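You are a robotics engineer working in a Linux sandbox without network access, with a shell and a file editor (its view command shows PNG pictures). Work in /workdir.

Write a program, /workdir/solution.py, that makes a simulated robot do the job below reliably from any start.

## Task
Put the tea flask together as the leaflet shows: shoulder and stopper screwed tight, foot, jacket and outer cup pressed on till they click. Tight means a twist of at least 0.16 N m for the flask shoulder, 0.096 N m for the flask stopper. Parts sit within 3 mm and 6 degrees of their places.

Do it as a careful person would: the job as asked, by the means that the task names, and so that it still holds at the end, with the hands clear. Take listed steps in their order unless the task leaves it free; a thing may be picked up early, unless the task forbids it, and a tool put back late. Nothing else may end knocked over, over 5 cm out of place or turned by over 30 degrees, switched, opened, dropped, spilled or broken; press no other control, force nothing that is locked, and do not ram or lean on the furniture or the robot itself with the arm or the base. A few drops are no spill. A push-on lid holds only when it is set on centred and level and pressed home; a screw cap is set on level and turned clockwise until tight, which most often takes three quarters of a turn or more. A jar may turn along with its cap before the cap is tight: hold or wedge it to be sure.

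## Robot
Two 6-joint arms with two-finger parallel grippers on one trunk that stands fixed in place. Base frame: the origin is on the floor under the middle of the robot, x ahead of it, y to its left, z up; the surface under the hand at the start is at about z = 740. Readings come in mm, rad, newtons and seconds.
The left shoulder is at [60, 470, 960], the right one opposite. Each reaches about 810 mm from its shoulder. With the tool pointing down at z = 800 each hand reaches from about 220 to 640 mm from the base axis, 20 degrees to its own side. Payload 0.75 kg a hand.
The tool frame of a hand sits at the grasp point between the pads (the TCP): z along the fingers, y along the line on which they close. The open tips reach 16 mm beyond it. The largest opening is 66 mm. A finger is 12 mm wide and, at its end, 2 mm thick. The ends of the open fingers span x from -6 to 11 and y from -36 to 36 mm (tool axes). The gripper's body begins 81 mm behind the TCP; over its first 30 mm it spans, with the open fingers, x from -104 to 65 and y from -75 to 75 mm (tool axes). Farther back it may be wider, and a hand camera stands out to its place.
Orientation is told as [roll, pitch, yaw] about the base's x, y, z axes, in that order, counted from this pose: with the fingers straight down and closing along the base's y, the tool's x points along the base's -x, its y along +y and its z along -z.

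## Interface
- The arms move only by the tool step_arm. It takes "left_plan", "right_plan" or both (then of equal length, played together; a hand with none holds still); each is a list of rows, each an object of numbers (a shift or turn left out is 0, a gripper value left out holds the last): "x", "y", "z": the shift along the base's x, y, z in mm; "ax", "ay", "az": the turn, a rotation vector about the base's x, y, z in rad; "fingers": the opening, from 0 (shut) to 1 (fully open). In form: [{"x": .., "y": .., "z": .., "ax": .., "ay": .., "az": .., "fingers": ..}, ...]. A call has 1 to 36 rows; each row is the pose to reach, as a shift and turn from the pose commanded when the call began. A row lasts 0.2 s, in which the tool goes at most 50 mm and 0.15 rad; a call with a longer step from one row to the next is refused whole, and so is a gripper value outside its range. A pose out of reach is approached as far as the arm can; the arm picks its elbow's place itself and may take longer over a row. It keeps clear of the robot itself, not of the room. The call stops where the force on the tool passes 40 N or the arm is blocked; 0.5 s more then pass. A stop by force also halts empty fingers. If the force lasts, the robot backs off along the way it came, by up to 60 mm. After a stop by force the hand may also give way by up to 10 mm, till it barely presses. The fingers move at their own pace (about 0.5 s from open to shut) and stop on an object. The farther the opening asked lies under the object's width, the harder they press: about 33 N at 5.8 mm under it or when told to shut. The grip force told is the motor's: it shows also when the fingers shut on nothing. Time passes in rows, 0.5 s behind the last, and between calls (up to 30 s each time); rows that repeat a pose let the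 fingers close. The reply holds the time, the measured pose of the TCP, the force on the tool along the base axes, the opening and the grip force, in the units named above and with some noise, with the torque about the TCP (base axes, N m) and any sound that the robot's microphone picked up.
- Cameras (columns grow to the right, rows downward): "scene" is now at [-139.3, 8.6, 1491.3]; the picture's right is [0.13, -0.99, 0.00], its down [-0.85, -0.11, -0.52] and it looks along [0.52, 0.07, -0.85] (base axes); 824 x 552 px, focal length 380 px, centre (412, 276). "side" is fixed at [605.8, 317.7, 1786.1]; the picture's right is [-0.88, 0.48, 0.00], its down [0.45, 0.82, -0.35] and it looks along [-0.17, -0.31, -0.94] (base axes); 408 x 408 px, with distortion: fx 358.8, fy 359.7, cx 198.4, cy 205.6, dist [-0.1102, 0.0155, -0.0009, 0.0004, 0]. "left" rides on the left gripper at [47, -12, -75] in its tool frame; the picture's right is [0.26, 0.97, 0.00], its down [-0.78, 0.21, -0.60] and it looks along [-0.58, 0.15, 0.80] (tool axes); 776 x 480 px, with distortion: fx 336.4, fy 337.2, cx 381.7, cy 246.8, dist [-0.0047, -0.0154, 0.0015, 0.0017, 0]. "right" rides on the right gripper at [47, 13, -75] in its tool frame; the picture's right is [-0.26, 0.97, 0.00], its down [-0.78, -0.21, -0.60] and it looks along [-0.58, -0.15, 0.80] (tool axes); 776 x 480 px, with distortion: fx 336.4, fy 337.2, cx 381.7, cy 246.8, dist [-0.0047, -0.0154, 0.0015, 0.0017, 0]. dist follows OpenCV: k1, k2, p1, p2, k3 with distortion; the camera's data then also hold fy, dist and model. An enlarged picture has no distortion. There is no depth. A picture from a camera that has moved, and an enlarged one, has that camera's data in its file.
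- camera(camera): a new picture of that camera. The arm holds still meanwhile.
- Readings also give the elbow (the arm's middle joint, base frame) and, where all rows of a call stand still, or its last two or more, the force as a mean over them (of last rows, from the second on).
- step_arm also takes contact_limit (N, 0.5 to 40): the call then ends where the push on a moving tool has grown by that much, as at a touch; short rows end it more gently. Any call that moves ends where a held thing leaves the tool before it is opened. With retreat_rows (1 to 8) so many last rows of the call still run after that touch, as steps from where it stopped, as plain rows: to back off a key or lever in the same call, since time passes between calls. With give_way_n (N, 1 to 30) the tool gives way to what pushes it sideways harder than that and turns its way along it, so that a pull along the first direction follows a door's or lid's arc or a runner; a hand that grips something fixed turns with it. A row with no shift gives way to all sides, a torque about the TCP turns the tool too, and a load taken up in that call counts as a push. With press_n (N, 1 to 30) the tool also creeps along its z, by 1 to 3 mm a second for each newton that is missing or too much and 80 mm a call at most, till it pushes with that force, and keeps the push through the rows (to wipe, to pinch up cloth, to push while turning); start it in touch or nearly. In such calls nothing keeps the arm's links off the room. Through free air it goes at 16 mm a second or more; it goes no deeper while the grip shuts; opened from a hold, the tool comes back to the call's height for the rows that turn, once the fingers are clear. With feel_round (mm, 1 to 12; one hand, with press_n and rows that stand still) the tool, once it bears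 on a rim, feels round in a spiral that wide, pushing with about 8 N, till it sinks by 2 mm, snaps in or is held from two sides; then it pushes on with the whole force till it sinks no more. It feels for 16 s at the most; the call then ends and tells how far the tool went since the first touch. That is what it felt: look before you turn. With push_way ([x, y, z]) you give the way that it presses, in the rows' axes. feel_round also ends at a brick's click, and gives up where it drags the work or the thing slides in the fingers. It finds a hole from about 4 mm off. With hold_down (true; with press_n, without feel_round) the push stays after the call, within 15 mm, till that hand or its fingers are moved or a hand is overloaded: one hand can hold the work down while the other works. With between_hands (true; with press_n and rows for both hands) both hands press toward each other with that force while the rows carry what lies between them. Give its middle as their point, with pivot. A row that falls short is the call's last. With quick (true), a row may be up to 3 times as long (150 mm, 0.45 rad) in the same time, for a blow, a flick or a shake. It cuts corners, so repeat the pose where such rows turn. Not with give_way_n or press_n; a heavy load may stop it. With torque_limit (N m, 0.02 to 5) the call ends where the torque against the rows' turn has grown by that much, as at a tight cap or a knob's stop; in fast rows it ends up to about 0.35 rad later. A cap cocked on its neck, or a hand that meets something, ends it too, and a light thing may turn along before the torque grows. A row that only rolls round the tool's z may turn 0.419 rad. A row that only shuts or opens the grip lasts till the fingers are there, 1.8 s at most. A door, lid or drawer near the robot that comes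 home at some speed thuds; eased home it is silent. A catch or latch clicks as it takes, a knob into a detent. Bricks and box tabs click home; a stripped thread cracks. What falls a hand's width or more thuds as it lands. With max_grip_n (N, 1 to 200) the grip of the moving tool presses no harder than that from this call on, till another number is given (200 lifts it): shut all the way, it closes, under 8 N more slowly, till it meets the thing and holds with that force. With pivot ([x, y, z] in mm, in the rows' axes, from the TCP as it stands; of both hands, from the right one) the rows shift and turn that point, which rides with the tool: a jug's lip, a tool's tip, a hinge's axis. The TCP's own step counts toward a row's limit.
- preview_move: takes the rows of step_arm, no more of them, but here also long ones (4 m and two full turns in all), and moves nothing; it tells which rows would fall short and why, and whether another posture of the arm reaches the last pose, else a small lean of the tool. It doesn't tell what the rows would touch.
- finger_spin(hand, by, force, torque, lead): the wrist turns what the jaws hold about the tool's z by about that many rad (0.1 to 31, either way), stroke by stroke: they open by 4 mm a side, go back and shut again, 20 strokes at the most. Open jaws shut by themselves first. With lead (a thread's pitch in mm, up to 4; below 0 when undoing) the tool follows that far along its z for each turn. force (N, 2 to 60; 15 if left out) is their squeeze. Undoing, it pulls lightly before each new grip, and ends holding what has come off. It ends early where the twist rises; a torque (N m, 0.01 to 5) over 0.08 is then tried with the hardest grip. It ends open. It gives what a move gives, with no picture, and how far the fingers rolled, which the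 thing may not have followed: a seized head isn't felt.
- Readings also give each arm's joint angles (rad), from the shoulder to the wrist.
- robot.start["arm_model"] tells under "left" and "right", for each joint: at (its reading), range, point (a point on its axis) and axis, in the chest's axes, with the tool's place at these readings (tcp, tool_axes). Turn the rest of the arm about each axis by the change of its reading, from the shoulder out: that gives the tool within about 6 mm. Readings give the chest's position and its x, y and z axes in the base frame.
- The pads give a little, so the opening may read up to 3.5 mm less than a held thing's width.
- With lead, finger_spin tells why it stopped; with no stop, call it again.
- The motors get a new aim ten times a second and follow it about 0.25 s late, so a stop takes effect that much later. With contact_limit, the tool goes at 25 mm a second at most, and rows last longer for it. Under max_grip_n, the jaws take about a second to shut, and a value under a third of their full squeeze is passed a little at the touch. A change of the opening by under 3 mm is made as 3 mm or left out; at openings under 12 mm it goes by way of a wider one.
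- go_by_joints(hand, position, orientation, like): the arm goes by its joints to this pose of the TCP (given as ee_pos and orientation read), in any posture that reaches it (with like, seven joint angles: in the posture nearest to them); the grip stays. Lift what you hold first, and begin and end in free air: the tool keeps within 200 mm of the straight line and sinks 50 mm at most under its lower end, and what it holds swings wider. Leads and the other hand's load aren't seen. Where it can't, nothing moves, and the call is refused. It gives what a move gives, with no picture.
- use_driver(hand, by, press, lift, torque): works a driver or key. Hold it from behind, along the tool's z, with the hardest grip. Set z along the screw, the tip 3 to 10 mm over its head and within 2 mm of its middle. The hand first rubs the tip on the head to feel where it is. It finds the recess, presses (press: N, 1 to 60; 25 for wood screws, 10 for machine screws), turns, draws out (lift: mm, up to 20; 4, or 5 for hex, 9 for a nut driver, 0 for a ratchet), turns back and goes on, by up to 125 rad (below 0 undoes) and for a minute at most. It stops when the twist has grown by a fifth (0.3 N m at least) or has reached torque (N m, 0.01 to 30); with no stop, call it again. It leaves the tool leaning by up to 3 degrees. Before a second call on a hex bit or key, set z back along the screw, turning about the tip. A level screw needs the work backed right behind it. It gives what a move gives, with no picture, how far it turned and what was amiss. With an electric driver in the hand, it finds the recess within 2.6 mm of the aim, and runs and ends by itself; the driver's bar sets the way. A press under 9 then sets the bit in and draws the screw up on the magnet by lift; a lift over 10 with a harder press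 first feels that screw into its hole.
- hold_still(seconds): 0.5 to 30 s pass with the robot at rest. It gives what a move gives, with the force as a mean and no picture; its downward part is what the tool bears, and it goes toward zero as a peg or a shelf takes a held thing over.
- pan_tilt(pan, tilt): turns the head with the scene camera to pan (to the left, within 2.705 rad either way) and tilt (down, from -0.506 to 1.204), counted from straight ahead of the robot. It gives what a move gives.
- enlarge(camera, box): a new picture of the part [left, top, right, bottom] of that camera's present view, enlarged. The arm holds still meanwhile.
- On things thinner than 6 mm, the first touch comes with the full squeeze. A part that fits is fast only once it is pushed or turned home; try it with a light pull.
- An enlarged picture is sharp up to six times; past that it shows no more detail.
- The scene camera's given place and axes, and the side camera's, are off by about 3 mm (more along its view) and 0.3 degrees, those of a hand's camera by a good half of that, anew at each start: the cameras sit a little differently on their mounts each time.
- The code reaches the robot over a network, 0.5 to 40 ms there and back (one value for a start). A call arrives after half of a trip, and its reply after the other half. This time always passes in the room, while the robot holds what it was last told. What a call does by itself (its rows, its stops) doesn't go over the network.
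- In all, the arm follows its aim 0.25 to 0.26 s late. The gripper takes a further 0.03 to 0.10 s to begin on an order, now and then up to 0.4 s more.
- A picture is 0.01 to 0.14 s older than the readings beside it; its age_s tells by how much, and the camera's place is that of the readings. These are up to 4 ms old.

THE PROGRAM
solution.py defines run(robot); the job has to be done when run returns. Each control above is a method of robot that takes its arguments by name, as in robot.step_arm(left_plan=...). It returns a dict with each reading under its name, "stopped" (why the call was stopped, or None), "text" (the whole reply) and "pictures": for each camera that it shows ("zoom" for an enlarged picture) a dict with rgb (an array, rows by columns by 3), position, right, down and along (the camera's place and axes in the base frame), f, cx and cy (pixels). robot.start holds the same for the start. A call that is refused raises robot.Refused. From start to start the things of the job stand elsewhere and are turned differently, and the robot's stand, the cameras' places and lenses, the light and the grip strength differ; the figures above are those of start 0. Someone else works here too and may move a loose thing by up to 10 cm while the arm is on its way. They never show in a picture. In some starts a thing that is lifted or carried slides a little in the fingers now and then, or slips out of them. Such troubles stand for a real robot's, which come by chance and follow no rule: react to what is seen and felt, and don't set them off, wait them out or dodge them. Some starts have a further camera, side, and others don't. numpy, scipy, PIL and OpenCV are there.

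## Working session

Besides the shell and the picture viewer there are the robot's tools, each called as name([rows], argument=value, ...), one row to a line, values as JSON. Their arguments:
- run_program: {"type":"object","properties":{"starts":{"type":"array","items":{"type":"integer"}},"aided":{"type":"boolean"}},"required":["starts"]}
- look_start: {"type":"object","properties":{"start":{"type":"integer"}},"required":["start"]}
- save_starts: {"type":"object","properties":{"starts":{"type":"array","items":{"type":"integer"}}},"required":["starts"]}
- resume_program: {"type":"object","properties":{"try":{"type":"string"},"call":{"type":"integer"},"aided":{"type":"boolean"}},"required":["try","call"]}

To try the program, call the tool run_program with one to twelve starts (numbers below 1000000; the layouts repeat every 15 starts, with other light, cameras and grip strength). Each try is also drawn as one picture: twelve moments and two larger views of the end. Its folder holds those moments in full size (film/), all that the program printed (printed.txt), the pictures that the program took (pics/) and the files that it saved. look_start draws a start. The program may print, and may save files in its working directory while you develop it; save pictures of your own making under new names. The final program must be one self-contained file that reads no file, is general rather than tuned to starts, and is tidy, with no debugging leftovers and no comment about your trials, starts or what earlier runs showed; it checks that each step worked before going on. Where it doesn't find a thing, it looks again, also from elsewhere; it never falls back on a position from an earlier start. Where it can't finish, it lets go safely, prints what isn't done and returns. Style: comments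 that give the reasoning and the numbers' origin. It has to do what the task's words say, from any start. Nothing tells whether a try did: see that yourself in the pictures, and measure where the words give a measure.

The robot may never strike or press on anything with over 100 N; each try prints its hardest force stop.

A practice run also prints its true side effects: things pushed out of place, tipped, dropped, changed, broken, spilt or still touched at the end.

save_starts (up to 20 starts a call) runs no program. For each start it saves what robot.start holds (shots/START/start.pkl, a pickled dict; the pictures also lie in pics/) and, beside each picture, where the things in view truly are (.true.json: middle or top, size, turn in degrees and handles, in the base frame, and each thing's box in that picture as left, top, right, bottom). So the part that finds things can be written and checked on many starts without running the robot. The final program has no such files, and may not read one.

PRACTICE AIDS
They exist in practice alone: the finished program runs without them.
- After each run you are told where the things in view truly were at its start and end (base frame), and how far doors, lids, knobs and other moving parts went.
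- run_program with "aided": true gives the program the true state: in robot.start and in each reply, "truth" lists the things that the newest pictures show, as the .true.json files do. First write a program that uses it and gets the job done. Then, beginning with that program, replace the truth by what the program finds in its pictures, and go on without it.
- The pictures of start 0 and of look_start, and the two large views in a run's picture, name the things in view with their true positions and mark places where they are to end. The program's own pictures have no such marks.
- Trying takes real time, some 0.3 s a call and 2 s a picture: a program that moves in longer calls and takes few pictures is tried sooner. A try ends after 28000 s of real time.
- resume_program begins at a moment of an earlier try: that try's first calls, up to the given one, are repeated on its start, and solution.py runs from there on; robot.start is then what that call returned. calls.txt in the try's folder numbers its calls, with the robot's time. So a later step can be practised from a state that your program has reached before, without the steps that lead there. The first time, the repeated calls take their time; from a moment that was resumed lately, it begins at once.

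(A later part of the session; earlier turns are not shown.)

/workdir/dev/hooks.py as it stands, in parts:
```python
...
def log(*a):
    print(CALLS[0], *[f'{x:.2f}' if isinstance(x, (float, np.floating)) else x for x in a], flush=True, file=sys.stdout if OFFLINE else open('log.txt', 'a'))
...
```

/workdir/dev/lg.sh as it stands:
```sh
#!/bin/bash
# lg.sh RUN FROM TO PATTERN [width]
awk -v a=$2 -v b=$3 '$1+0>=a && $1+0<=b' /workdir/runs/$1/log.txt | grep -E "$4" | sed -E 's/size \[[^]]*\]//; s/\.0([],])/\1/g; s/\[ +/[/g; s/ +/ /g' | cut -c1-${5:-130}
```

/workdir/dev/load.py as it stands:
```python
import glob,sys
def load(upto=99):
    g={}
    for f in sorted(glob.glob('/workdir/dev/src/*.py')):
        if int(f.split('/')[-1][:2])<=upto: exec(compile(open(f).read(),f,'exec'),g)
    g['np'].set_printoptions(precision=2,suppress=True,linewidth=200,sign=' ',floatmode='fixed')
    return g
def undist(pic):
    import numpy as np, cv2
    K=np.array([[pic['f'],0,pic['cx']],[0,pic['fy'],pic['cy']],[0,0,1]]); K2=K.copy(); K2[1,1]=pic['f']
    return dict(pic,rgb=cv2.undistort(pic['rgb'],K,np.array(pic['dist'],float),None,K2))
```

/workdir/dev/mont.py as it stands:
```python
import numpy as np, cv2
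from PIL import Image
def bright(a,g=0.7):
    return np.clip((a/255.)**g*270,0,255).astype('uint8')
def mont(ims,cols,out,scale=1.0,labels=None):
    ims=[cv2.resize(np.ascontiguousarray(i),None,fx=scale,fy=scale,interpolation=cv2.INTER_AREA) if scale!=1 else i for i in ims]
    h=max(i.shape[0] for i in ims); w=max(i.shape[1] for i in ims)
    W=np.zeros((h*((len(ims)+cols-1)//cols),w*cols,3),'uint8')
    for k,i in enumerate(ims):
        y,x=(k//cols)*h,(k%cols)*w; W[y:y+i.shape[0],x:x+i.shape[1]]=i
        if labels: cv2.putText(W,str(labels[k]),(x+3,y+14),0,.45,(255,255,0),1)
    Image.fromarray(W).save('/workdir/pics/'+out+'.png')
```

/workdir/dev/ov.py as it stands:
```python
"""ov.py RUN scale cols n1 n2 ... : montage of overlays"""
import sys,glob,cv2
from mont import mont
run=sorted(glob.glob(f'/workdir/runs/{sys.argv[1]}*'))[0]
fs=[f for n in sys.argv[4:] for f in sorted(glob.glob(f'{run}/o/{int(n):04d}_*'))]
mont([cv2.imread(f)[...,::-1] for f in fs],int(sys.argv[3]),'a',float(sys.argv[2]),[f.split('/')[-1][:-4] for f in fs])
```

run_program(starts=[101,102,103,104,105,106,107,108,109,110,111,112])

```text
start 101: the program ran to its end; ended at 1946 s after 1067 calls; force stops 0; side effects: none; picture: runs/031_start101/film.png
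truly, at the start (base frame, mm): flask boot middle [464.0, 192.0, 746.0], turned 0.0 degrees; liner cushion middle [468.0, 302.0, 752.0], turned 2.0 degrees; steel liner middle [285.0, 379.0, 764.0], turned 27.0 degrees; carry loop middle [624.0, -208.0, 748.0], turned -75.0 degrees; neck gasket middle [389.0, -38.0, 745.0], turned -117.0 degrees; tea strainer middle [677.0, 119.0, 767.0], turned -156.0 degrees; inner cup middle [496.0, -164.0, 764.0], turned 48.0 degrees; flask foot middle [631.0, 18.0, 755.0], turned -131.0 degrees; flask jacket middle [434.0, 400.0, 772.0], turned 15.0 degrees; flask shoulder middle [560.0, 150.0, 767.0], turned 102.0 degrees; flask stopper middle [466.0, -32.0, 753.0], turned 128.0 degrees; outer cup middle [392.0, 106.0, 766.0], turned 70.0 degrees; liner block middle [610.0, 240.0, 752.0], turned -90.0 degrees
truly, at the end (base frame, mm): flask boot middle [390.0, 132.0, 746.0], turned -15.0 degrees; liner cushion middle [390.0, 131.0, 772.0], turned 60.0 degrees; steel liner middle [390.0, 131.0, 855.0], turned 28.0 degrees; carry loop middle [376.0, 138.0, 890.0], turned 156.0 degrees; neck gasket middle [389.0, 132.0, 925.0], turned 75.0 degrees; tea strainer middle [390.0, 131.0, 922.0], turned -98.0 degrees; inner cup middle [390.0, 132.0, 958.0], turned 169.0 degrees; flask foot middle [390.0, 132.0, 759.0], turned 164.0 degrees; flask jacket middle [390.0, 132.0, 839.0], turned 117.0 degrees; flask shoulder middle [390.0, 132.0, 933.0], turned -4.0 degrees; flask stopper middle [390.0, 132.0, 964.0], turned 81.0 degrees; outer cup middle [390.0, 132.0, 961.0], turned 157.0 degrees
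stopper: the stopper is not where it was
The flask is together.

start 102: the program ran to its end; ended at 1944 s after 1052 calls; force stops 0; side effects: none; picture: runs/031_start102/film.png
truly, at the start (base frame, mm): flask boot middle [607.0, 221.0, 746.0], turned -88.0 degrees; liner cushion middle [380.0, 414.0, 752.0], turned 147.0 degrees; steel liner middle [547.0, 209.0, 763.0], turned -11.0 degrees; carry loop middle [517.0, -235.0, 748.0], turned 7.0 degrees; neck gasket middle [560.0, 95.0, 745.0], turned 36.0 degrees; tea strainer middle [338.0, 145.0, 767.0], turned 39.0 degrees; inner cup middle [446.0, -48.0, 764.0], turned -172.0 degrees; flask foot middle [479.0, 437.0, 755.0], turned 132.0 degrees; flask jacket middle [461.0, 294.0, 772.0], turned 178.0 degrees; flask shoulder middle [403.0, -173.0, 767.0], turned -26.0 degrees; flask stopper middle [599.0, -152.0, 753.0], turned -94.0 degrees; outer cup middle [650.0, 457.0, 766.0], turned -93.0 degrees; liner block middle [624.0, 355.0, 752.0], turned -86.0 degrees
truly, at the end (base frame, mm): flask boot middle [369.0, 132.0, 746.0], turned -118.0 degrees; liner cushion middle [369.0, 132.0, 772.0], turned -176.0 degrees; steel liner middle [369.0, 132.0, 855.0], turned 66.0 degrees; carry loop middle [383.0, 139.0, 890.0], turned 25.0 degrees; neck gasket middle [368.0, 133.0, 925.0], turned 95.0 degrees; tea strainer middle [369.0, 133.0, 922.0], turned 121.0 degrees; inner cup middle [369.0, 133.0, 958.0], turned -63.0 degrees; flask foot middle [369.0, 132.0, 759.0], turned -131.0 degrees; flask jacket middle [369.0, 132.0, 839.0], turned 77.0 degrees; flask shoulder middle [369.0, 132.0, 933.0], turned -106.0 degrees; flask stopper middle [369.0, 132.0, 964.0],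 turned -142.0 degrees; outer cup middle [369.0, 132.0, 961.0], turned 102.0 degrees
The flask is together.

start 103: the program ran to its end; ended at 1939 s after 1082 calls; force stops 0; side effects: none; picture: runs/031_start103/film.png
truly, at the start (base frame, mm): flask boot middle [508.0, 278.0, 746.0], turned -114.0 degrees; liner cushion middle [723.0, 401.0, 752.0], turned 52.0 degrees; steel liner middle [395.0, 320.0, 764.0], turned 67.0 degrees; carry loop middle [580.0, -39.0, 748.0], turned -57.0 degrees; neck gasket middle [581.0, -153.0, 745.0], turned 134.0 degrees; tea strainer middle [574.0, 111.0, 767.0], turned 17.0 degrees; inner cup middle [471.0, -76.0, 764.0], turned -11.0 degrees; flask foot middle [624.0, 200.0, 755.0], turned -53.0 degrees; flask jacket middle [401.0, 407.0, 772.0], turned -34.0 degrees; flask shoulder middle [359.0, 170.0, 767.0], turned -167.0 degrees; flask stopper middle [453.0, 109.0, 753.0], turned -29.0 degrees; outer cup middle [468.0, 578.0, 766.0], turned 47.0 degrees; liner block middle [610.0, 390.0, 752.0], turned -90.0 degrees
truly, at the end (base frame, mm): flask boot middle [336.0, 144.0, 746.0], turned -137.0 degrees; liner cushion middle [336.0, 144.0, 772.0], turned 99.0 degrees; steel liner middle [336.0, 144.0, 855.0], turned -3.0 degrees; carry loop middle [345.0, 156.0, 890.0], turned 53.0 degrees; neck gasket middle [336.0, 144.0, 925.0], turned -72.0 degrees; tea strainer middle [336.0, 144.0, 922.0], turned 97.0 degrees; inner cup middle [336.0, 144.0, 958.0], turned -170.0 degrees; flask foot middle [336.0, 144.0, 759.0], turned 9.0 degrees; flask jacket middle [336.0, 144.0, 839.0], turned 106.0 degrees; flask shoulder middle [336.0, 144.0, 933.0], turned 103.0 degrees; flask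 stopper middle [336.0, 144.0, 964.0], turned -134.0 degrees; outer cup middle [336.0, 144.0, 961.0], turned 77.0 degrees
inner cup: the inner cup is not where it was
The flask is together.

start 104: the program ran to its end; ended at 2048 s after 1102 calls; force stops 0; side effects: none; picture: runs/031_start104/film.png
truly, at the start (base frame, mm): flask boot middle [360.0, 167.0, 746.0], turned -61.0 degrees; liner cushion middle [475.0, 289.0, 752.0], turned 12.0 degrees; steel liner middle [362.0, 474.0, 764.0], turned 20.0 degrees; carry loop middle [391.0, -27.0, 748.0], turned 25.0 degrees; neck gasket middle [453.0, 175.0, 745.0], turned 7.0 degrees; tea strainer middle [536.0, -45.0, 767.0], turned -171.0 degrees; inner cup middle [371.0, -158.0, 764.0], turned -104.0 degrees; flask foot middle [527.0, 66.0, 755.0], turned -133.0 degrees; flask jacket middle [715.0, 205.0, 772.0], turned 78.0 degrees; flask shoulder middle [594.0, 229.0, 767.0], turned 104.0 degrees; flask stopper middle [526.0, -267.0, 753.0], turned -20.0 degrees; outer cup middle [337.0, 273.0, 766.0], turned 72.0 degrees; liner block middle [610.0, 340.0, 752.0], turned -90.0 degrees
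truly, at the end (base frame, mm): flask boot middle [345.0, 114.0, 746.0], turned -67.0 degrees; liner cushion middle [344.0, 113.0, 772.0], turned 72.0 degrees; steel liner middle [344.0, 113.0, 855.0], turned 12.0 degrees; carry loop middle [358.0, 121.0, 890.0], turned 29.0 degrees; neck gasket middle [344.0, 114.0, 925.0], turned 56.0 degrees; tea strainer middle [344.0, 113.0, 922.0], turned -81.0 degrees; inner cup middle [345.0, 113.0, 958.0], turned 1.0 degrees; flask foot middle [345.0, 114.0, 759.0], turned -58.0 degrees; flask jacket middle [345.0, 114.0, 839.0], turned 65.0 degrees; flask shoulder middle [345.0, 114.0, 933.0], turned -18.0 degrees; flask stopper middle [345.0, 114.0, 964.0], turned -172.0 degrees; outer cup middle [345.0, 114.0, 961.0], turned 147.0 degrees
The flask is together.

start 105: the program ran to its end; ended at 1232 s after 673 calls; force stops 0; side effects: none; picture: runs/031_start105/film.png
truly, at the start (base frame, mm): flask boot middle [537.0, 70.0, 746.0], turned 22.0 degrees; liner cushion middle [631.0, 151.0, 752.0], turned -52.0 degrees; steel liner middle [375.0, 269.0, 764.0], turned -146.0 degrees; carry loop middle [457.0, -291.0, 748.0], turned 63.0 degrees; neck gasket middle [393.0, -18.0, 745.0], turned 147.0 degrees; tea strainer middle [522.0, -10.0, 767.0], turned -5.0 degrees; inner cup middle [449.0, -174.0, 764.0], turned 50.0 degrees; flask foot middle [537.0, 203.0, 755.0], turned -169.0 degrees; flask jacket middle [277.0, 268.0, 772.0], turned 101.0 degrees; flask shoulder middle [291.0, -50.0, 767.0], turned 9.0 degrees; flask stopper middle [609.0, -89.0, 753.0], turned -34.0 degrees; outer cup middle [377.0, 471.0, 766.0], turned -74.0 degrees; liner block middle [610.0, 290.0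, 752.0], turned -90.0 degrees
truly, at the end (base frame, mm): flask boot middle [334.0, 90.0, 746.0], turned 8.0 degrees; liner cushion middle [334.0, 90.0, 772.0], turned 31.0 degrees; steel liner middle [334.0, 90.0, 855.0], turned -24.0 degrees; carry loop middle [346.0, 98.0, 890.0], turned 30.0 degrees; neck gasket middle [328.0, 84.0, 938.0], turned -135.0 degrees; tea strainer middle [522.0, -10.0, 767.0], turned -5.0 degrees; inner cup middle [449.0, -174.0, 764.0], turned 50.0 degrees; flask foot middle [334.0, 90.0, 759.0], turned -94.0 degrees; flask jacket middle [334.0, 90.0, 839.0], turned 106.0 degrees; flask shoulder middle [291.0, -50.0, 767.0], turned 9.0 degrees; flask stopper middle [609.0, -89.0, 753.0], turned -34.0 degrees; outer cup middle [377.0, 471.0, 766.0], turned -74.0 degrees
gasket: the gasket is not where it was
gasket: the gasket is not where it was
gasket: the gasket is not where it was
gasket: the gasket is not where it was
gasket: the gasket is not where it was
gasket: the gasket is not where it was
gasket: the gasket is not where it was
gasket: the gasket is not where it was
Not put in: gasket, strainer, shoulder, stopper, inner cup, outer cup

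start 106: the program ran to its end; ended at 1849 s after 1049 calls; force stops 0; side effects: none; picture: runs/031_start106/film.png
truly, at the start (base frame, mm): flask boot middle [431.0, 326.0, 746.0], turned -146.0 degrees; liner cushion middle [536.0, 318.0, 752.0], turned 84.0 degrees; steel liner middle [442.0, 207.0, 764.0], turned -98.0 degrees; carry loop middle [319.0, -87.0, 748.0], turned 83.0 degrees; neck gasket middle [619.0, -286.0, 745.0], turned -13.0 degrees; tea strainer middle [513.0, -22.0, 767.0], turned 165.0 degrees; inner cup middle [582.0, 92.0, 764.0], turned 84.0 degrees; flask foot middle [314.0, 475.0, 755.0], turned 27.0 degrees; flask jacket middle [747.0, 315.0, 772.0], turned 88.0 degrees; flask shoulder middle [445.0, 82.0, 767.0], turned -46.0 degrees; flask stopper middle [494.0, -180.0, 753.0], turned 24.0 degrees; outer cup middle [567.0, 532.0, 766.0], turned -168.0 degrees; liner block middle [610.0, 340.0, 752.0], turned -90.0 degrees
truly, at the end (base frame, mm): flask boot middle [347.0, 164.0, 746.0], turned -178.0 degrees; liner cushion middle [347.0, 164.0, 772.0], turned 120.0 degrees; steel liner middle [347.0, 165.0, 855.0], turned 26.0 degrees; carry loop middle [333.0, 169.0, 890.0], turned 160.0 degrees; neck gasket middle [347.0, 164.0, 925.0], turned 130.0 degrees; inner cup middle [347.0, 164.0, 958.0], turned 160.0 degrees; flask foot middle [347.0, 164.0, 759.0], turned 68.0 degrees; flask jacket middle [347.0, 164.0, 839.0], turned 91.0 degrees; flask shoulder middle [347.0, 164.0, 933.0], turned -140.0 degrees; flask stopper middle [347.0, 164.0, 964.0], turned -36.0 degrees; outer cup middle [347.0, 164.0, 961.0], turned -138.0 degrees
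The flask is together.

start 107: the program ran to its end; ended at 2022 s after 1124 calls; force stops 0; side effects: none; picture: runs/031_start107/film.png
truly, at the start (base frame, mm): flask boot middle [542.0, 17.0, 746.0], turned -87.0 degrees; liner cushion middle [691.0, 231.0, 752.0], turned -152.0 degrees; steel liner middle [507.0, 330.0, 764.0], turned 6.0 degrees; carry loop middle [538.0, -223.0, 748.0], turned -89.0 degrees; neck gasket middle [359.0, 5.0, 745.0], turned -47.0 degrees; tea strainer middle [542.0, -91.0, 767.0], turned -10.0 degrees; inner cup middle [264.0, 64.0, 764.0], turned -18.0 degrees; flask foot middle [475.0, 110.0, 755.0], turned 80.0 degrees; flask jacket middle [449.0, 218.0, 772.0], turned 158.0 degrees; flask shoulder middle [451.0, -136.0, 767.0], turned 6.0 degrees; flask stopper middle [607.0, 191.0, 753.0], turned -126.0 degrees; outer cup middle [503.0, 505.0, 766.0], turned 26.0 degrees; liner block middle [610.0, 340.0, 752.0], turned -90.0 degrees
truly, at the end (base frame, mm): flask boot middle [360.0, 167.0, 746.0], turned -87.0 degrees; liner cushion middle [360.0, 166.0, 772.0], turned -96.0 degrees; steel liner middle [360.0, 166.0, 855.0], turned 47.0 degrees; carry loop middle [374.0, 172.0, 890.0], turned 24.0 degrees; neck gasket middle [360.0, 166.0, 925.0], turned 40.0 degrees; tea strainer middle [360.0, 166.0, 922.0], turned 106.0 degrees; inner cup middle [360.0, 167.0, 958.0], turned 30.0 degrees; flask foot middle [360.0, 167.0, 759.0], turned 153.0 degrees; flask jacket middle [360.0, 167.0, 839.0], turned 115.0 degrees; flask shoulder middle [360.0, 167.0, 933.0], turned -56.0 degrees; flask stopper middle [360.0, 167.0, 964.0], turned 115.0 degrees; outer cup middle [360.0, 167.0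, 961.0], turned 57.0 degrees
The flask is together.

start 108: the program ran to its end; ended at 1785 s after 1039 calls; force stops 0; side effects: none; picture: runs/031_start108/film.png
truly, at the start (base frame, mm): flask boot middle [654.0, 194.0, 746.0], turned -8.0 degrees; liner cushion middle [519.0, 210.0, 752.0], turned 143.0 degrees; steel liner middle [269.0, 313.0, 764.0], turned 56.0 degrees; carry loop middle [512.0, -187.0, 748.0], turned 172.0 degrees; neck gasket middle [621.0, 302.0, 745.0], turned -148.0 degrees; tea strainer middle [551.0, 16.0, 767.0], turned 65.0 degrees; inner cup middle [407.0, -106.0, 764.0], turned -96.0 degrees; flask foot middle [300.0, 509.0, 755.0], turned 32.0 degrees; flask jacket middle [352.0, 389.0, 772.0], turned 95.0 degrees; flask shoulder middle [344.0, 65.0, 767.0], turned 104.0 degrees; flask stopper middle [620.0, -29.0, 753.0], turned 54.0 degrees; outer cup middle [427.0, 264.0, 766.0], turned -92.0 degrees; liner block middle [610.0, 390.0, 752.0], turned -90.0 degrees
truly, at the end (base frame, mm): flask boot middle [383.0, 132.0, 746.0], turned -32.0 degrees; liner cushion middle [384.0, 132.0, 772.0], turned -145.0 degrees; steel liner middle [383.0, 132.0, 855.0], turned 28.0 degrees; carry loop middle [394.0, 142.0, 890.0], turned 43.0 degrees; neck gasket middle [383.0, 132.0, 925.0], turned -44.0 degrees; tea strainer middle [384.0, 132.0, 922.0], turned 151.0 degrees; inner cup middle [384.0, 132.0, 958.0], turned 9.0 degrees; flask foot middle [383.0, 132.0, 759.0], turned 60.0 degrees; flask jacket middle [383.0, 132.0, 839.0], turned 144.0 degrees; flask shoulder middle [383.0, 132.0, 933.0], turned 14.0 degrees; flask stopper middle [383.0, 132.0, 964.0], turned 23.0 degrees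; outer cup middle [383.0, 132.0, 961.0], turned -92.0 degrees
The flask is together.

start 109: the program ran to its end; ended at 1939 s after 1063 calls; force stops 0; side effects: none; picture: runs/031_start109/film.png
truly, at the start (base frame, mm): flask boot middle [354.0, 171.0, 746.0], turned 64.0 degrees; liner cushion middle [458.0, 477.0, 752.0], turned 122.0 degrees; steel liner middle [396.0, 104.0, 764.0], turned 137.0 degrees; carry loop middle [601.0, -45.0, 748.0], turned -139.0 degrees; neck gasket middle [653.0, 224.0, 745.0], turned 156.0 degrees; tea strainer middle [365.0, -90.0, 767.0], turned -9.0 degrees; inner cup middle [489.0, -266.0, 764.0], turned 36.0 degrees; flask foot middle [518.0, 264.0, 755.0], turned 94.0 degrees; flask jacket middle [316.0, 329.0, 772.0], turned 91.0 degrees; flask shoulder middle [561.0, 121.0, 767.0], turned 22.0 degrees; flask stopper middle [275.0, -102.0, 753.0], turned 138.0 degrees; outer cup middle [756.0, 385.0, 766.0], turned -4.0 degrees
truly, at the end (base frame, mm): flask boot middle [383.0, 144.0, 746.0], turned 65.0 degrees; liner cushion middle [384.0, 144.0, 772.0], turned 161.0 degrees; steel liner middle [384.0, 144.0, 855.0], turned 29.0 degrees; carry loop middle [392.0, 157.0, 890.0], turned 52.0 degrees; neck gasket middle [384.0, 144.0, 925.0], turned -148.0 degrees; tea strainer middle [384.0, 145.0, 922.0], turned 93.0 degrees; inner cup middle [384.0, 144.0, 958.0], turned 161.0 degrees; flask foot middle [383.0, 144.0, 759.0], turned 157.0 degrees; flask jacket middle [383.0, 144.0, 839.0], turned 119.0 degrees; flask shoulder middle [383.0, 144.0, 933.0], turned -83.0 degrees; flask stopper middle [383.0, 144.0, 964.0], turned 5.0 degrees; outer cup middle [383.0, 144.0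, 961.0], turned 46.0 degrees
The flask is together.

start 110: the program ran to its end; ended at 1964 s after 1107 calls; force stops 0; side effects: none; picture: runs/031_start110/film.png
truly, at the start (base frame, mm): flask boot middle [657.0, 200.0, 746.0], turned 126.0 degrees; liner cushion middle [458.0, 180.0, 752.0], turned -11.0 degrees; steel liner middle [603.0, 309.0, 764.0], turned -95.0 degrees; carry loop middle [562.0, 64.0, 748.0], turned 62.0 degrees; neck gasket middle [539.0, -143.0, 745.0], turned -57.0 degrees; tea strainer middle [566.0, 181.0, 767.0], turned -178.0 degrees; inner cup middle [424.0, -81.0, 764.0], turned -59.0 degrees; flask foot middle [384.0, 354.0, 755.0], turned 3.0 degrees; flask jacket middle [389.0, 643.0, 772.0], turned 140.0 degrees; flask shoulder middle [389.0, 94.0, 767.0], turned 142.0 degrees; flask stopper middle [675.0, 69.0, 753.0], turned 153.0 degrees; outer cup middle [297.0, 507.0, 766.0], turned 18.0 degrees; liner block middle [610.0, 390.0, 752.0], turned -90.0 degrees
truly, at the end (base frame, mm): flask boot middle [349.0, 130.0, 746.0], turned 101.0 degrees; liner cushion middle [348.0, 129.0, 772.0], turned 64.0 degrees; steel liner middle [348.0, 130.0, 855.0], turned -3.0 degrees; carry loop middle [362.0, 135.0, 890.0], turned 24.0 degrees; neck gasket middle [349.0, 129.0, 925.0], turned 93.0 degrees; tea strainer middle [348.0, 129.0, 922.0], turned -102.0 degrees; inner cup middle [349.0, 129.0, 958.0], turned 48.0 degrees; flask foot middle [349.0, 130.0, 759.0], turned 49.0 degrees; flask jacket middle [349.0, 130.0, 839.0], turned 105.0 degrees; flask shoulder middle [349.0, 130.0, 933.0], turned 48.0 degrees; flask stopper middle [349.0, 130.0, 964.0], turned 49.0 degrees;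 outer cup middle [349.0, 130.0, 961.0], turned 49.0 degrees
foot: the foot is not where it was
The flask is together.

start 111: the program ran to its end; ended at 2020 s after 1104 calls; force stops 0; side effects: none; picture: runs/031_start111/film.png
truly, at the start (base frame, mm): flask boot middle [514.0, 187.0, 746.0], turned -145.0 degrees; liner cushion middle [349.0, 252.0, 752.0], turned -89.0 degrees; steel liner middle [671.0, 197.0, 764.0], turned -104.0 degrees; carry loop middle [305.0, 26.0, 748.0], turned -95.0 degrees; neck gasket middle [449.0, 41.0, 745.0], turned -153.0 degrees; tea strainer middle [506.0, -122.0, 767.0], turned 14.0 degrees; inner cup middle [538.0, -22.0, 764.0], turned 52.0 degrees; flask foot middle [718.0, 329.0, 755.0], turned -145.0 degrees; flask jacket middle [484.0, 449.0, 772.0], turned -10.0 degrees; flask shoulder middle [363.0, -233.0, 767.0], turned -116.0 degrees; flask stopper middle [633.0, 121.0, 753.0], turned 0.0 degrees; outer cup middle [372.0, 136.0, 766.0], turned -133.0 degrees; liner block middle [610.0, 340.0, 752.0], turned -90.0 degrees
truly, at the end (base frame, mm): flask boot middle [404.0, 140.0, 746.0], turned -164.0 degrees; liner cushion middle [404.0, 140.0, 772.0], turned -18.0 degrees; steel liner middle [404.0, 140.0, 855.0], turned 36.0 degrees; carry loop middle [417.0, 148.0, 890.0], turned 32.0 degrees; neck gasket middle [403.0, 140.0, 925.0], turned -66.0 degrees; tea strainer middle [404.0, 140.0, 922.0], turned 74.0 degrees; inner cup middle [405.0, 140.0, 958.0], turned 116.0 degrees; flask foot middle [404.0, 140.0, 759.0], turned -104.0 degrees; flask jacket middle [404.0, 140.0, 839.0], turned 102.0 degrees; flask shoulder middle [404.0, 140.0, 933.0], turned 165.0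 degrees; flask stopper middle [404.0, 140.0, 964.0], turned -106.0 degrees; outer cup middle [404.0, 140.0, 961.0], turned -43.0 degrees
boot: the outer cup is not where it was
The flask is together.

start 112: the program ran to its end; ended at 1885 s after 1047 calls; force stops 0; side effects: none; picture: runs/031_start112/film.png
truly, at the start (base frame, mm): flask boot middle [261.0, 274.0, 746.0], turned 25.0 degrees; liner cushion middle [626.0, 110.0, 752.0], turned -178.0 degrees; steel liner middle [538.0, 321.0, 764.0], turned 175.0 degrees; carry loop middle [595.0, -93.0, 748.0], turned 172.0 degrees; neck gasket middle [415.0, 304.0, 745.0], turned -55.0 degrees; tea strainer middle [382.0, 118.0, 767.0], turned -122.0 degrees; inner cup middle [312.0, -147.0, 764.0], turned 8.0 degrees; flask foot middle [480.0, 127.0, 755.0], turned 167.0 degrees; flask jacket middle [628.0, 568.0, 772.0], turned 18.0 degrees; flask shoulder middle [452.0, -101.0, 767.0], turned -5.0 degrees; flask stopper middle [635.0, -241.0, 753.0], turned -128.0 degrees; outer cup middle [508.0, 428.0, 766.0], turned -137.0 degrees; liner block middle [610.0, 340.0, 752.0], turned -90.0 degrees
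truly, at the end (base frame, mm): flask boot middle [371.0, 195.0, 746.0], turned 26.0 degrees; liner cushion middle [371.0, 194.0, 772.0], turned -102.0 degrees; steel liner middle [371.0, 194.0, 855.0], turned -1.0 degrees; carry loop middle [384.0, 202.0, 890.0], turned 27.0 degrees; neck gasket middle [370.0, 194.0, 925.0], turned -68.0 degrees; tea strainer middle [371.0, 194.0, 922.0], turned -31.0 degrees; inner cup middle [371.0, 194.0, 958.0], turned 113.0 degrees; flask foot middle [371.0, 195.0, 759.0], turned -118.0 degrees; flask jacket middle [371.0, 195.0, 839.0], turned 119.0 degrees; flask shoulder middle [371.0, 195.0, 933.0], turned -80.0 degrees; flask stopper middle [371.0, 195.0, 964.0], turned -173.0 degrees; outer cup middle [371.0, 195.0, 961.0], turned -91.0 degrees
boot: the strainer is not where it was
The flask is together.
```

```bash
cd /workdir/dev; grep -n "checkpoint gasket" ../runs/031_start105/log.txt; a=$(grep "checkpoint gasket" ../runs/031_start105/log.txt | head -1 | cut -d' ' -f1); ./lg.sh 031_start105 $((a+25)) 9999 "held|inspect|line|lower|landed|press|seated|TROUBLE|sight|found|!!" 200 | head -70; ./lg.sh 031_start106 0 9999 "seated\? strainer|landed strainer"
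```

```text
273:398 ==== checkpoint gasket sim 707.7 real 980 cpu 154
352:534 ==== checkpoint gasket sim 1016.1 real 1531 cpu 282
356:554 ==== checkpoint gasket sim 1046.9 real 1560 cpu 290
361:575 ==== checkpoint gasket sim 1076.5 real 1584 cpu 297
366:596 ==== checkpoint gasket sim 1106.4 real 1608 cpu 304
371:619 ==== checkpoint gasket sim 1141.8 real 1634 cpu 311
376:640 ==== checkpoint gasket sim 1170.9 real 1663 cpu 319
381:661 ==== checkpoint gasket sim 1203.1 real 1687 cpu 326
432 sight left gasket [-0.14 -3.61 4.62] [2.76 0.02 -0.09] support 0.94
435 sight left gasket [1.12 0.90 -0.13] [0.28 0.03 0.22] support 0.91
441 sight left gasket [0.25 0.18 0.10] [0.19 0.06 0.05] support 0.91
444 sight left gasket [0.27 0.17 0.17] [0.08 0.09 0.05] support 0.92
447 held gasket [0.55 2.83 -0.96] [1.86 0.60 0.00] 0.94 4.10 
451 held gasket [-0.07 -0.03 -0.02] [-0.11 0.10 -0.00] 0.94 4.10 
456 inspect gasket flask [-0.05 -0.06] host [-0.06 -0.16] loose [-2.28 -0.21 -0.93] [-2.54 1.93 -0.03] cam [-5.15 3.25 0.61] [-0.03 -0.17 -1.41] [0.96 0.84 0.86 0.94] [77 280 17 395] H [0.88 67.00 0.9
456 line 219 [-2.41 -1.62 2.38] 3.57 [0.61 -1.57 2.66]
456 line 204 [-2.41 -1.62 17.38] 3.57 [0.61 -1.57 2.66]
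461 inspect gasket flask [0.02 0.03] host [-0.05 -0.18] loose [2.59 2.16 -0.54] [1.50 -1.13 0.01] cam [0.02 0.35 -0.30] [0.00 -0.16 -0.31] [0.95 0.88 0.00 0.93] [119 302 0 334] H [0.94 47.00 0.79 13.0
461 line 204 [2.42 2.10 -0.62] 1.97 [-2.88 7.35 -1.59]
466 inspect gasket flask [0.01 -0.00] host [-0.10 -0.11] loose [0.30 0.85 -0.85] [-0.54 0.32 -0.00] cam [-0.42 0.25 -0.25] [0.05 -0.05 -0.17] [0.89 0.88 0.85 0.93] [116 301 11 336] H [0.93 43.00 0.81 
466 line 204 [0.29 1.51 -1.72] 0.77 [-3.88 7.56 -2.08]
469 inspect gasket flask [0.01 0.00] host [-0.12 -0.10] loose [0.01 -0.10 0.17] [-0.08 -0.08 -0.00] cam [-0.35 0.27 -0.11] [0.02 -0.03 -0.13] [0.88 0.89 0.93 0.93] [119 301 11 336] H [0.94 43.00 0.80 
469 line 204 [0.27 0.03 -0.56] 0.20 [-3.12 8.02 -2.02]
470 lower 1.44 [0.29 -0.47 -0.76] [0.82 -1.48 2.79]
471 lower 3.24 [-0.72 -0.39 -1.14] [0.69 -1.75 2.59]
472 lower 5.04 [-0.65 -0.18 0.04] [0.77 -3.08 6.41]
475 inspect gasket flask [0.25 0.09] host [-0.17 -0.16] loose [0.07 -0.52 0.39] [-0.49 -2.89 0.00] cam [-0.08 0.23 -0.52] [0.07 -0.07 -0.07] [0.92 0.83 0.00 0.93] [111 366 0 340] H [0.95 37.00 0.00 0.
475 landed gasket 18.79 
479 inspect gasket flask [-0.18 -0.12] host [-0.07 -0.23] loose [-3.77 -5.99 -4.56] [-2.95 4.47 -0.23] cam [-0.04 -0.12 -0.15] [0.07 0.01 -0.05] [0.51 0.84 0.86 0.93] [135 364 26 350] H [0.92 42.00 0.
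479 seated? gasket 8.65 14.23 3.76 False 
482 sight left gasket [-2.34 -1.86 -1.11] [0.32 -0.44 -0.02] support 0.78
485 sight left gasket [0.48 -1.92 -1.03] [0.81 0.04 0.35] support 0.76
488 sight left gasket [0.67 -0.23 -0.42] [0.05 0.08 0.52] support 0.75
489 lower 2.00 [-0.42 0.02 0.17] [1.34 -1.99 3.70]
490 lower 4.50 [-0.51 0.39 1.27] [0.99 -2.45 7.20]
492 press 3.50 [-0.54 0.95 -3.69] [-1.44 1.41 4.07]
493 press 3.50 [-0.66 0.68 -6.91] [-0.21 -1.01 3.14]
494 press 3.50 [-0.18 0.44 -9.12] [0.64 -1.70 6.29]
495 press 3.50 [0.40 -0.77 -9.87] [1.82 -4.25 11.06]
496 press 7.00 [0.18 -0.89 -10.31] [0.30 -1.67 11.82]
497 press 10.50 [-0.20 -0.61 -10.78] [2.37 -4.66 19.13]
498 press 14.00 [-0.29 -0.41 -11.07] [0.35 -1.46 16.89]
499 press 17.50 [-0.81 -0.09 -11.18] [-1.12 -0.78 19.89]
500 press 21.00 [-0.92 0.03 -11.48] [1.21 -3.93 26.41]
501 press 24.50 [-1.02 -0.08 -12.09] [-0.48 -0.88 25.41]
502 press 28.00 [-0.90 -0.13 -12.59] [2.51 -5.23 36.61]
506 inspect gasket flask [2.82 -1.56] host [0.16 0.23] loose [3.93 1.03 -2.85] [-1.75 1.22 0.03] cam [-1.54 1.44 -0.27] [-0.26 -0.42 -0.17] [0.42 0.81 0.49 0.85] [101 321 92 441] H [0.23 70.00 0.40 57
508 inspect gasket flask [1.96 -1.36] host [-0.27 -0.16] loose [-0.23 0.03 -2.36] [0.10 0.42 0.01] cam [-0.59 -0.63 0.25] [-0.01 -0.12 0.05] [0.69 0.85 0.67 0.89] [28 283 50 459] H [0.86 49.00 0.70 59
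508 seated? gasket 4.39 -1.36 2.06 False 
511 sight left gasket [-1.39 -0.41 1.01] [-0.26 -0.12 0.44] support 0.64
515 sight left gasket [0.22 1.66 -0.50] [-0.35 -0.11 -0.37] support 0.55
515 TROUBLE gasket the gasket is not where it was
534 found gasket (array([498.58, 107.63, 745.00]), array([-0.00, -0.00, 1.00])) 
539 sight left gasket [-6.58 10.04 -0.65] [3.49 2.87 1.29] support -0.00
539 TROUBLE gasket the gasket is not where it was
559 sight left gasket [-9.13 6.07 -0.31] [2.08 3.18 0.61] support -0.00
560 sight left gasket [-10.25 8.57 -0.53] [2.90 3.62 0.87] support 0.01
560 TROUBLE gasket the gasket is not where it was
580 sight left gasket [-11.01 -3.24 -0.43] [-1.12 3.71 0.52] support 0.00
581 sight left gasket [-0.14 0.17 0.25] [-0.02 -0.15 0.02] support 0.01
581 TROUBLE gasket the gasket is not where it was
602 sight left gasket [-0.24 -11.12 -0.56] [-4.27 -0.33 1.26] support -0.00
603 sight left gasket [4.36 -17.43 -2.21] [-8.28 -4.41 1.61] support 0.06
603 TROUBLE gasket the gasket is not where it was
624 sight left gasket [-8.86 6.30 -0.58] [2.39 3.33 -0.29] support -0.00
625 sight left gasket [-12.70 10.16 -0.48] [3.63 4.43 -0.34] support 0.01
625 TROUBLE gasket the gasket is not where it was
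645 sight left gasket [-1.74 15.23 -0.95] [5.82 0.76 -0.38] support -0.00
646 sight left gasket [2.99 18.95 -0.75] [7.07 -1.12 0.19] support 0.01
646 TROUBLE gasket the gasket is not where it was
666 sight left gasket [4.96 7.62 -0.91] [3.04 -1.62 0.77] support 0.00
667 sight left gasket [-3.10 12.18 -2.25] [5.89 1.83 -0.56] support 0.09
667 TROUBLE gasket the gasket is not where it was
590 landed strainer -1.39 
594 seated? strainer 0.80 -1.04 0.72 False 
```

```bash
cd /workdir/dev; python3 ov.py 031_start105 0.5 2 469 475 479 506 508 488; cp ../pics/a.png ../pics/b.png; python3 ov.py 031_start105 0.55 2 534 539 511 515
```

```text
(no output)
```

View /workdir/pics/b.png

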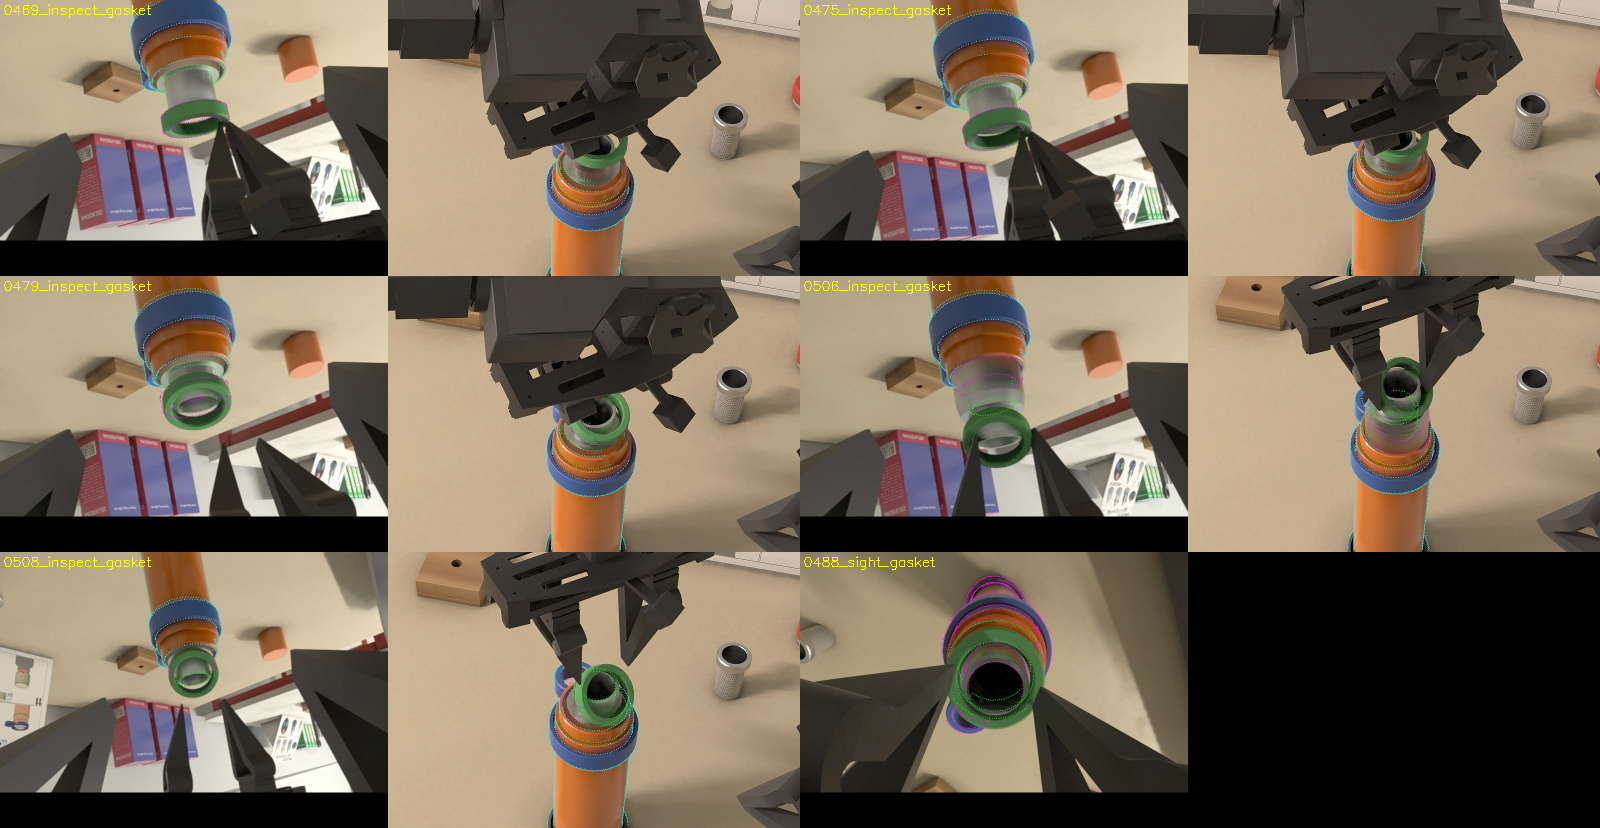

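View /workdir/pics/a.png

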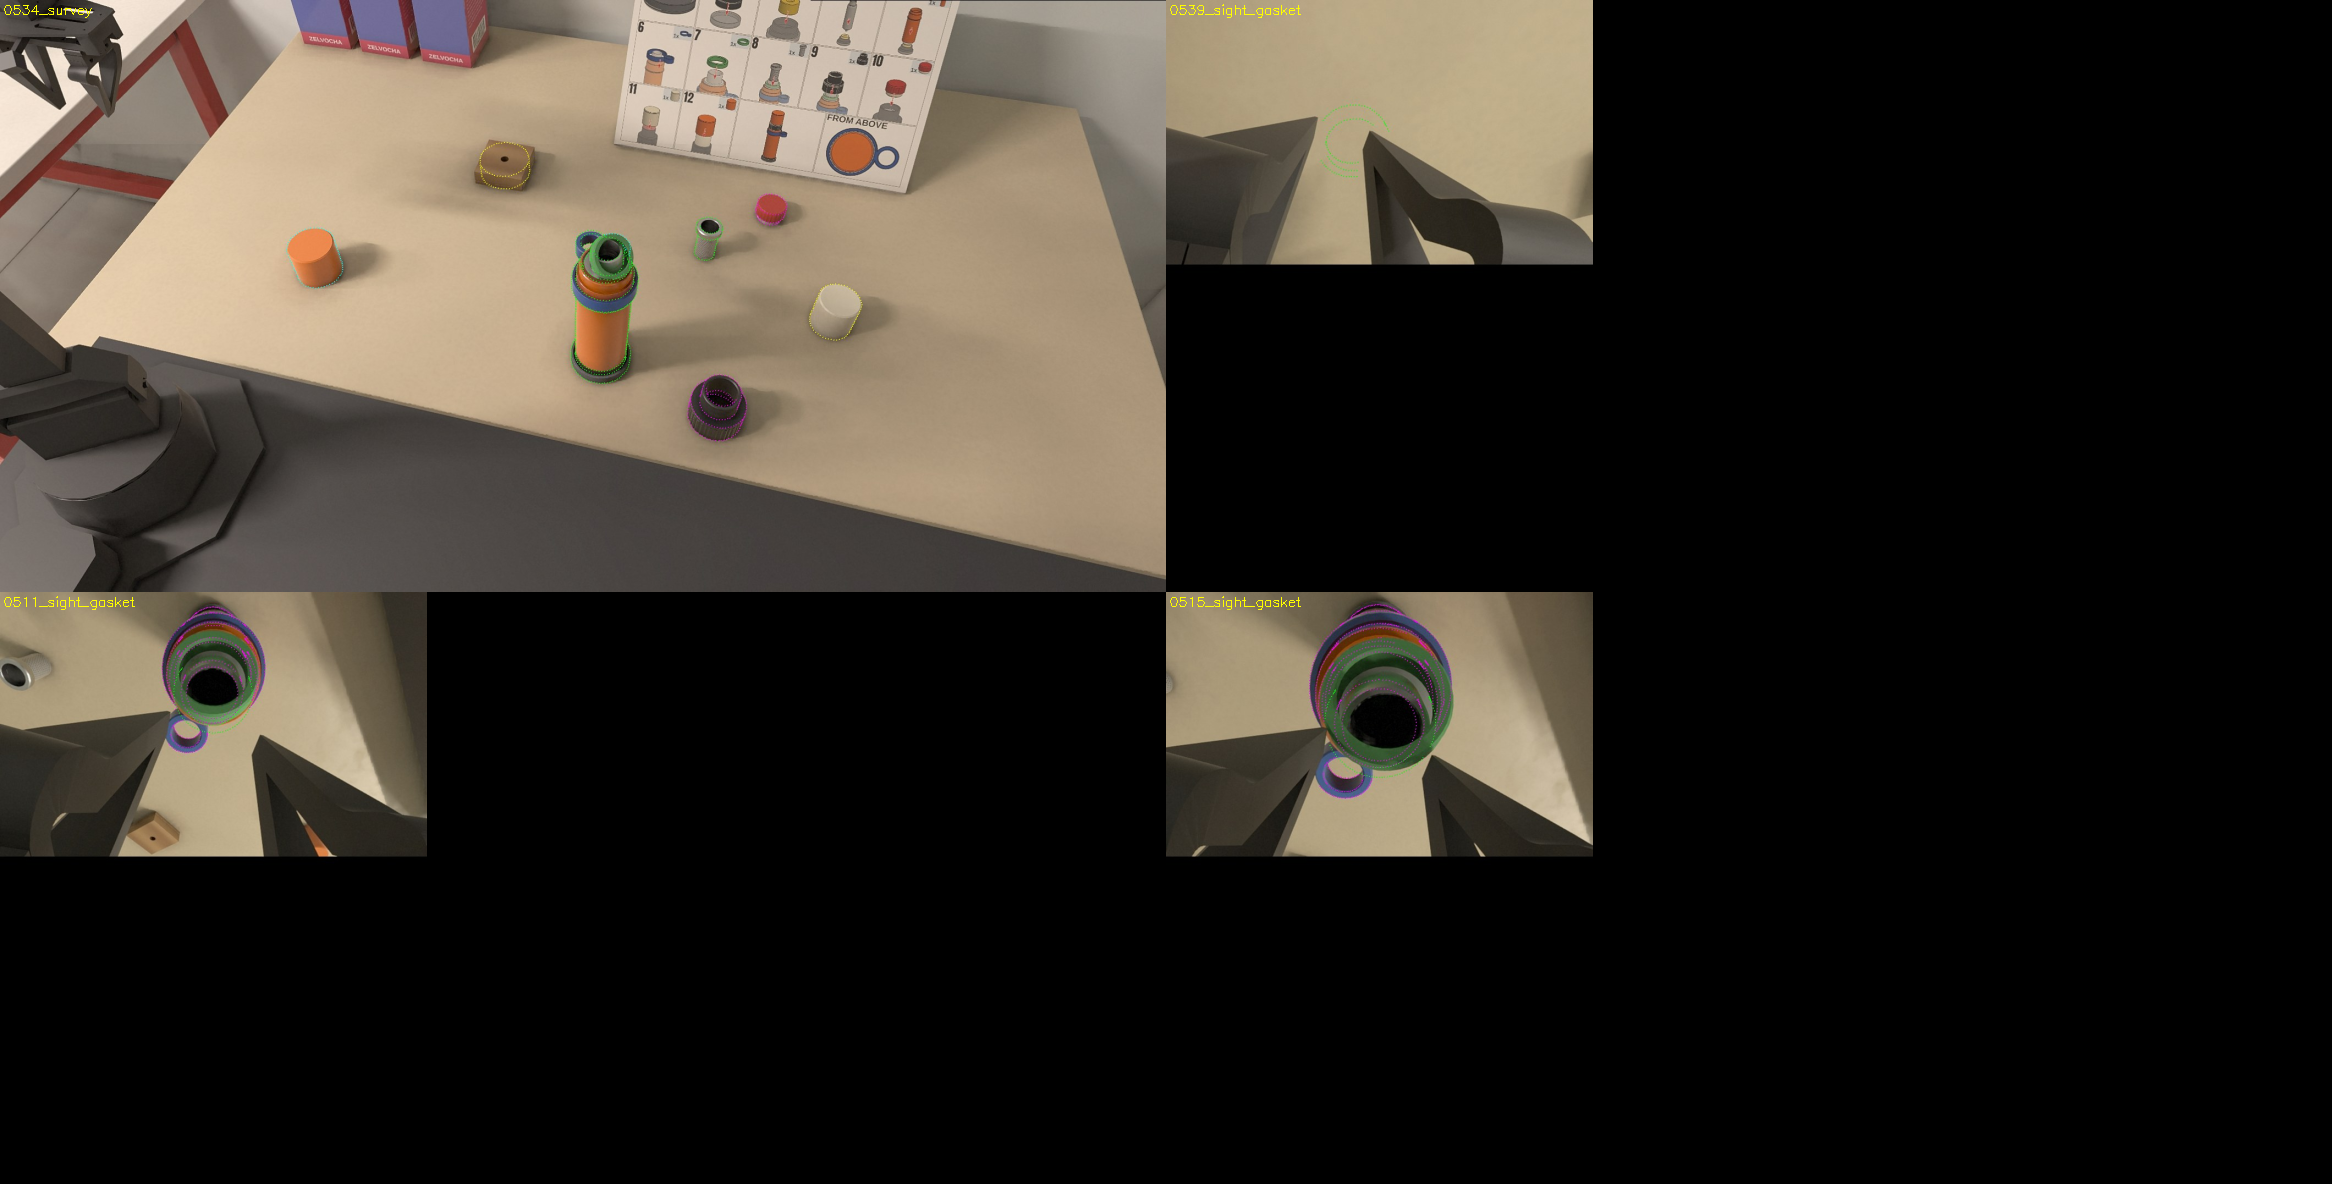

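```bash
cd /workdir/runs; python3 - <<'E'
import glob,re
for f in sorted(glob.glob('02[89]*/log.txt')+glob.glob('03*/log.txt')):
    L=open(f).read().splitlines(); o=[]; low=[]
    for l in L:
        w=l.split()
        if len(w)>1 and w[1]=='line': low=[]
        if len(w)>1 and w[1]=='lower': low.append(float(w[-1].strip(']')))
        if 'landed gasket' in l: o.append(f'L{float(w[3]):.1f}(n{len(low)} f{low[-1]:.0f})')
        if 'seated? gasket' in l: o.append(f'[{float(w[3]):.0f} {float(w[4]):.0f} {float(w[5]):.0f}°]')
    if o: print(f[:-8].replace('_start',':'),' '.join(o))
E
```

```text
028:15 L17.3(n7 f18) [1 17 8°] [1 -0 1°]
028:18 L16.9(n7 f11) [0 17 5°] [1 -0 0°]
028:20 L13.9(n7 f8) [0 16 11°] [1 0 0°]
028:23 L15.9(n7 f14) [1 16 7°] [1 -0 0°]
028:24 L16.4(n6 f9) [1 17 7°] [1 -0 1°]
028:29 L16.7(n6 f12) [0 16 6°] [0 -0 0°]
028:6 L17.1(n6 f8) [0 16 10°] [0 0 0°]
029:16 L14.9(n6 f8) [1 16 10°] [1 0 0°]
029:17 L15.4(n6 f15) [0 16 4°] [0 -0 1°]
029:19 L17.2(n7 f9) [0 17 6°] [1 -0 0°]
029:22 L16.9(n7 f13) [1 16 10°] [1 -0 0°]
029:25 L17.5(n5 f7) [0 17 2°] [1 -0 0°]
029:27 L12.3(n8 f11) [0 14 17°] [0 13 16°] [0 12 9°] [1 -0 0°]
029:28 L15.7(n6 f11) [1 16 8°] [1 -0 0°]
029:41 L15.6(n7 f8) [0 16 10°] [0 15 14°] [0 12 3°] [1 12 4°] [1 -0 1°]
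030:30 L18.1(n5 f5) [1 18 5°] [1 -1 0°]
030:35 L17.8(n5 f6) [0 18 3°] [1 -0 0°]
030:40 L18.5(n5 f5) [1 18 2°] [1 -0 0°]
030:42 L17.2(n5 f5) [0 17 2°] [0 -0 0°]
030:8 L16.0(n5 f5) [1 16 6°] [1 -1 3°]
031:101 L18.5(n5 f6) [1 18 2°] [0 -0 0°]
031:102 L18.0(n5 f8) [1 17 5°] [1 -0 0°]
031:103 L16.6(n5 f6) [0 17 7°] [1 -0 1°]
031:104 L17.4(n5 f5) [1 17 3°] [0 -0 0°]
031:105 L18.8(n3 f6) [9 14 4°] [4 -1 2°]
031:106 L17.1(n5 f4) [1 17 5°] [0 -0 1°]
031:107 L17.9(n5 f6) [1 18 2°] [1 -0 0°]
031:108 L17.4(n5 f5) [1 18 3°] [0 -0 0°]
031:109 L18.7(n5 f6) [1 18 2°] [0 -0 0°]
031:110 L18.2(n5 f6) [1 18 4°] [0 -0 0°]
031:111 L17.9(n5 f6) [0 18 2°] [1 -0 0°]
031:112 L17.8(n5 f5) [1 18 4°] [1 -0 0°]
```

```bash
cd /workdir/dev; sed -n 30,60p off.py; ls -la ../runs/031_start105/replies.pkl; cd ../runs; python3 - <<'E'
import glob,re
def nums(s): return [float(x) for x in re.findall(r'-?\d+\.?\d*',s)]
for name in ('gasket','loop'):
  o=[]
  for f in sorted(glob.glob('03*/log.txt')):
    for l in open(f).read().splitlines():
        w=l.split()
        if len(w)>1 and w[1]=='line': n=nums(l); z0=n[1]+n[4]; low=[]
        if len(w)>1 and w[1]=='lower': n=nums(l); low=locals().get('low',[]); low.append((z0-n[1]+n[4] if 'z0' in globals() else 0,n[-1]))
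        if f'landed {name}' in l: o.append('%.1f/%.0f'%low[-1])
  print(name,' '.join(o))
E
```

```text
        s.rec=replies(run); s.stop=stop; d=glob.glob(f'/workdir/runs/{run}*')[0]
        s.start=pickle.load(open(d+'/start.pkl' if os.path.exists(d+'/start.pkl') else '/workdir/shots/0/start.pkl','rb'))
    def __getattr__(s,name):
        def call(**kw):
            n=G['CALLS'][0]
            if n>s.stop or n not in s.rec or s.rec[n][0]!=name: raise End(f'{n} {name} vs {s.rec.get(n,[None])[0]}')
            return unpack(s.rec[n][2])
        return call
def replay(run,ck=None,stop=1e9):
    """ck: (run, tag) of the checkpoint to begin at"""
    G['RESUME']=ck and glob.glob(f'/workdir/runs/{ck[0]}*/ck_{ck[1]}.pkl')[0]; G['CALLS'][0]=0
    os.makedirs('/workdir/runs/999_replay',exist_ok=True); os.chdir('/workdir/runs/999_replay'); subprocess.run('rm -rf o',shell=True)
    try: G['run'](Replay(run,stop))
    except End as e: print('END',e)
-rw-r--r-- 1 agent agent 123221701 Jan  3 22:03 ../runs/031_start105/replies.pkl
gasket 196.7/5 196.8/6 197.8/5 196.9/5 194.6/5 197.8/6 197.7/8 195.2/6 196.7/5 198.4/6 196.6/4 197.6/6 196.6/5 197.9/6 197.2/6 197.0/6 196.3/5
loop 150.3/9 151.3/6 153.0/11 151.3/9 152.6/7 151.2/8 150.7/8 149.5/11 150.4/8 151.2/8 151.7/11 151.2/6 150.8/6 150.4/7 150.8/11 148.7/8 150.7/9
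```

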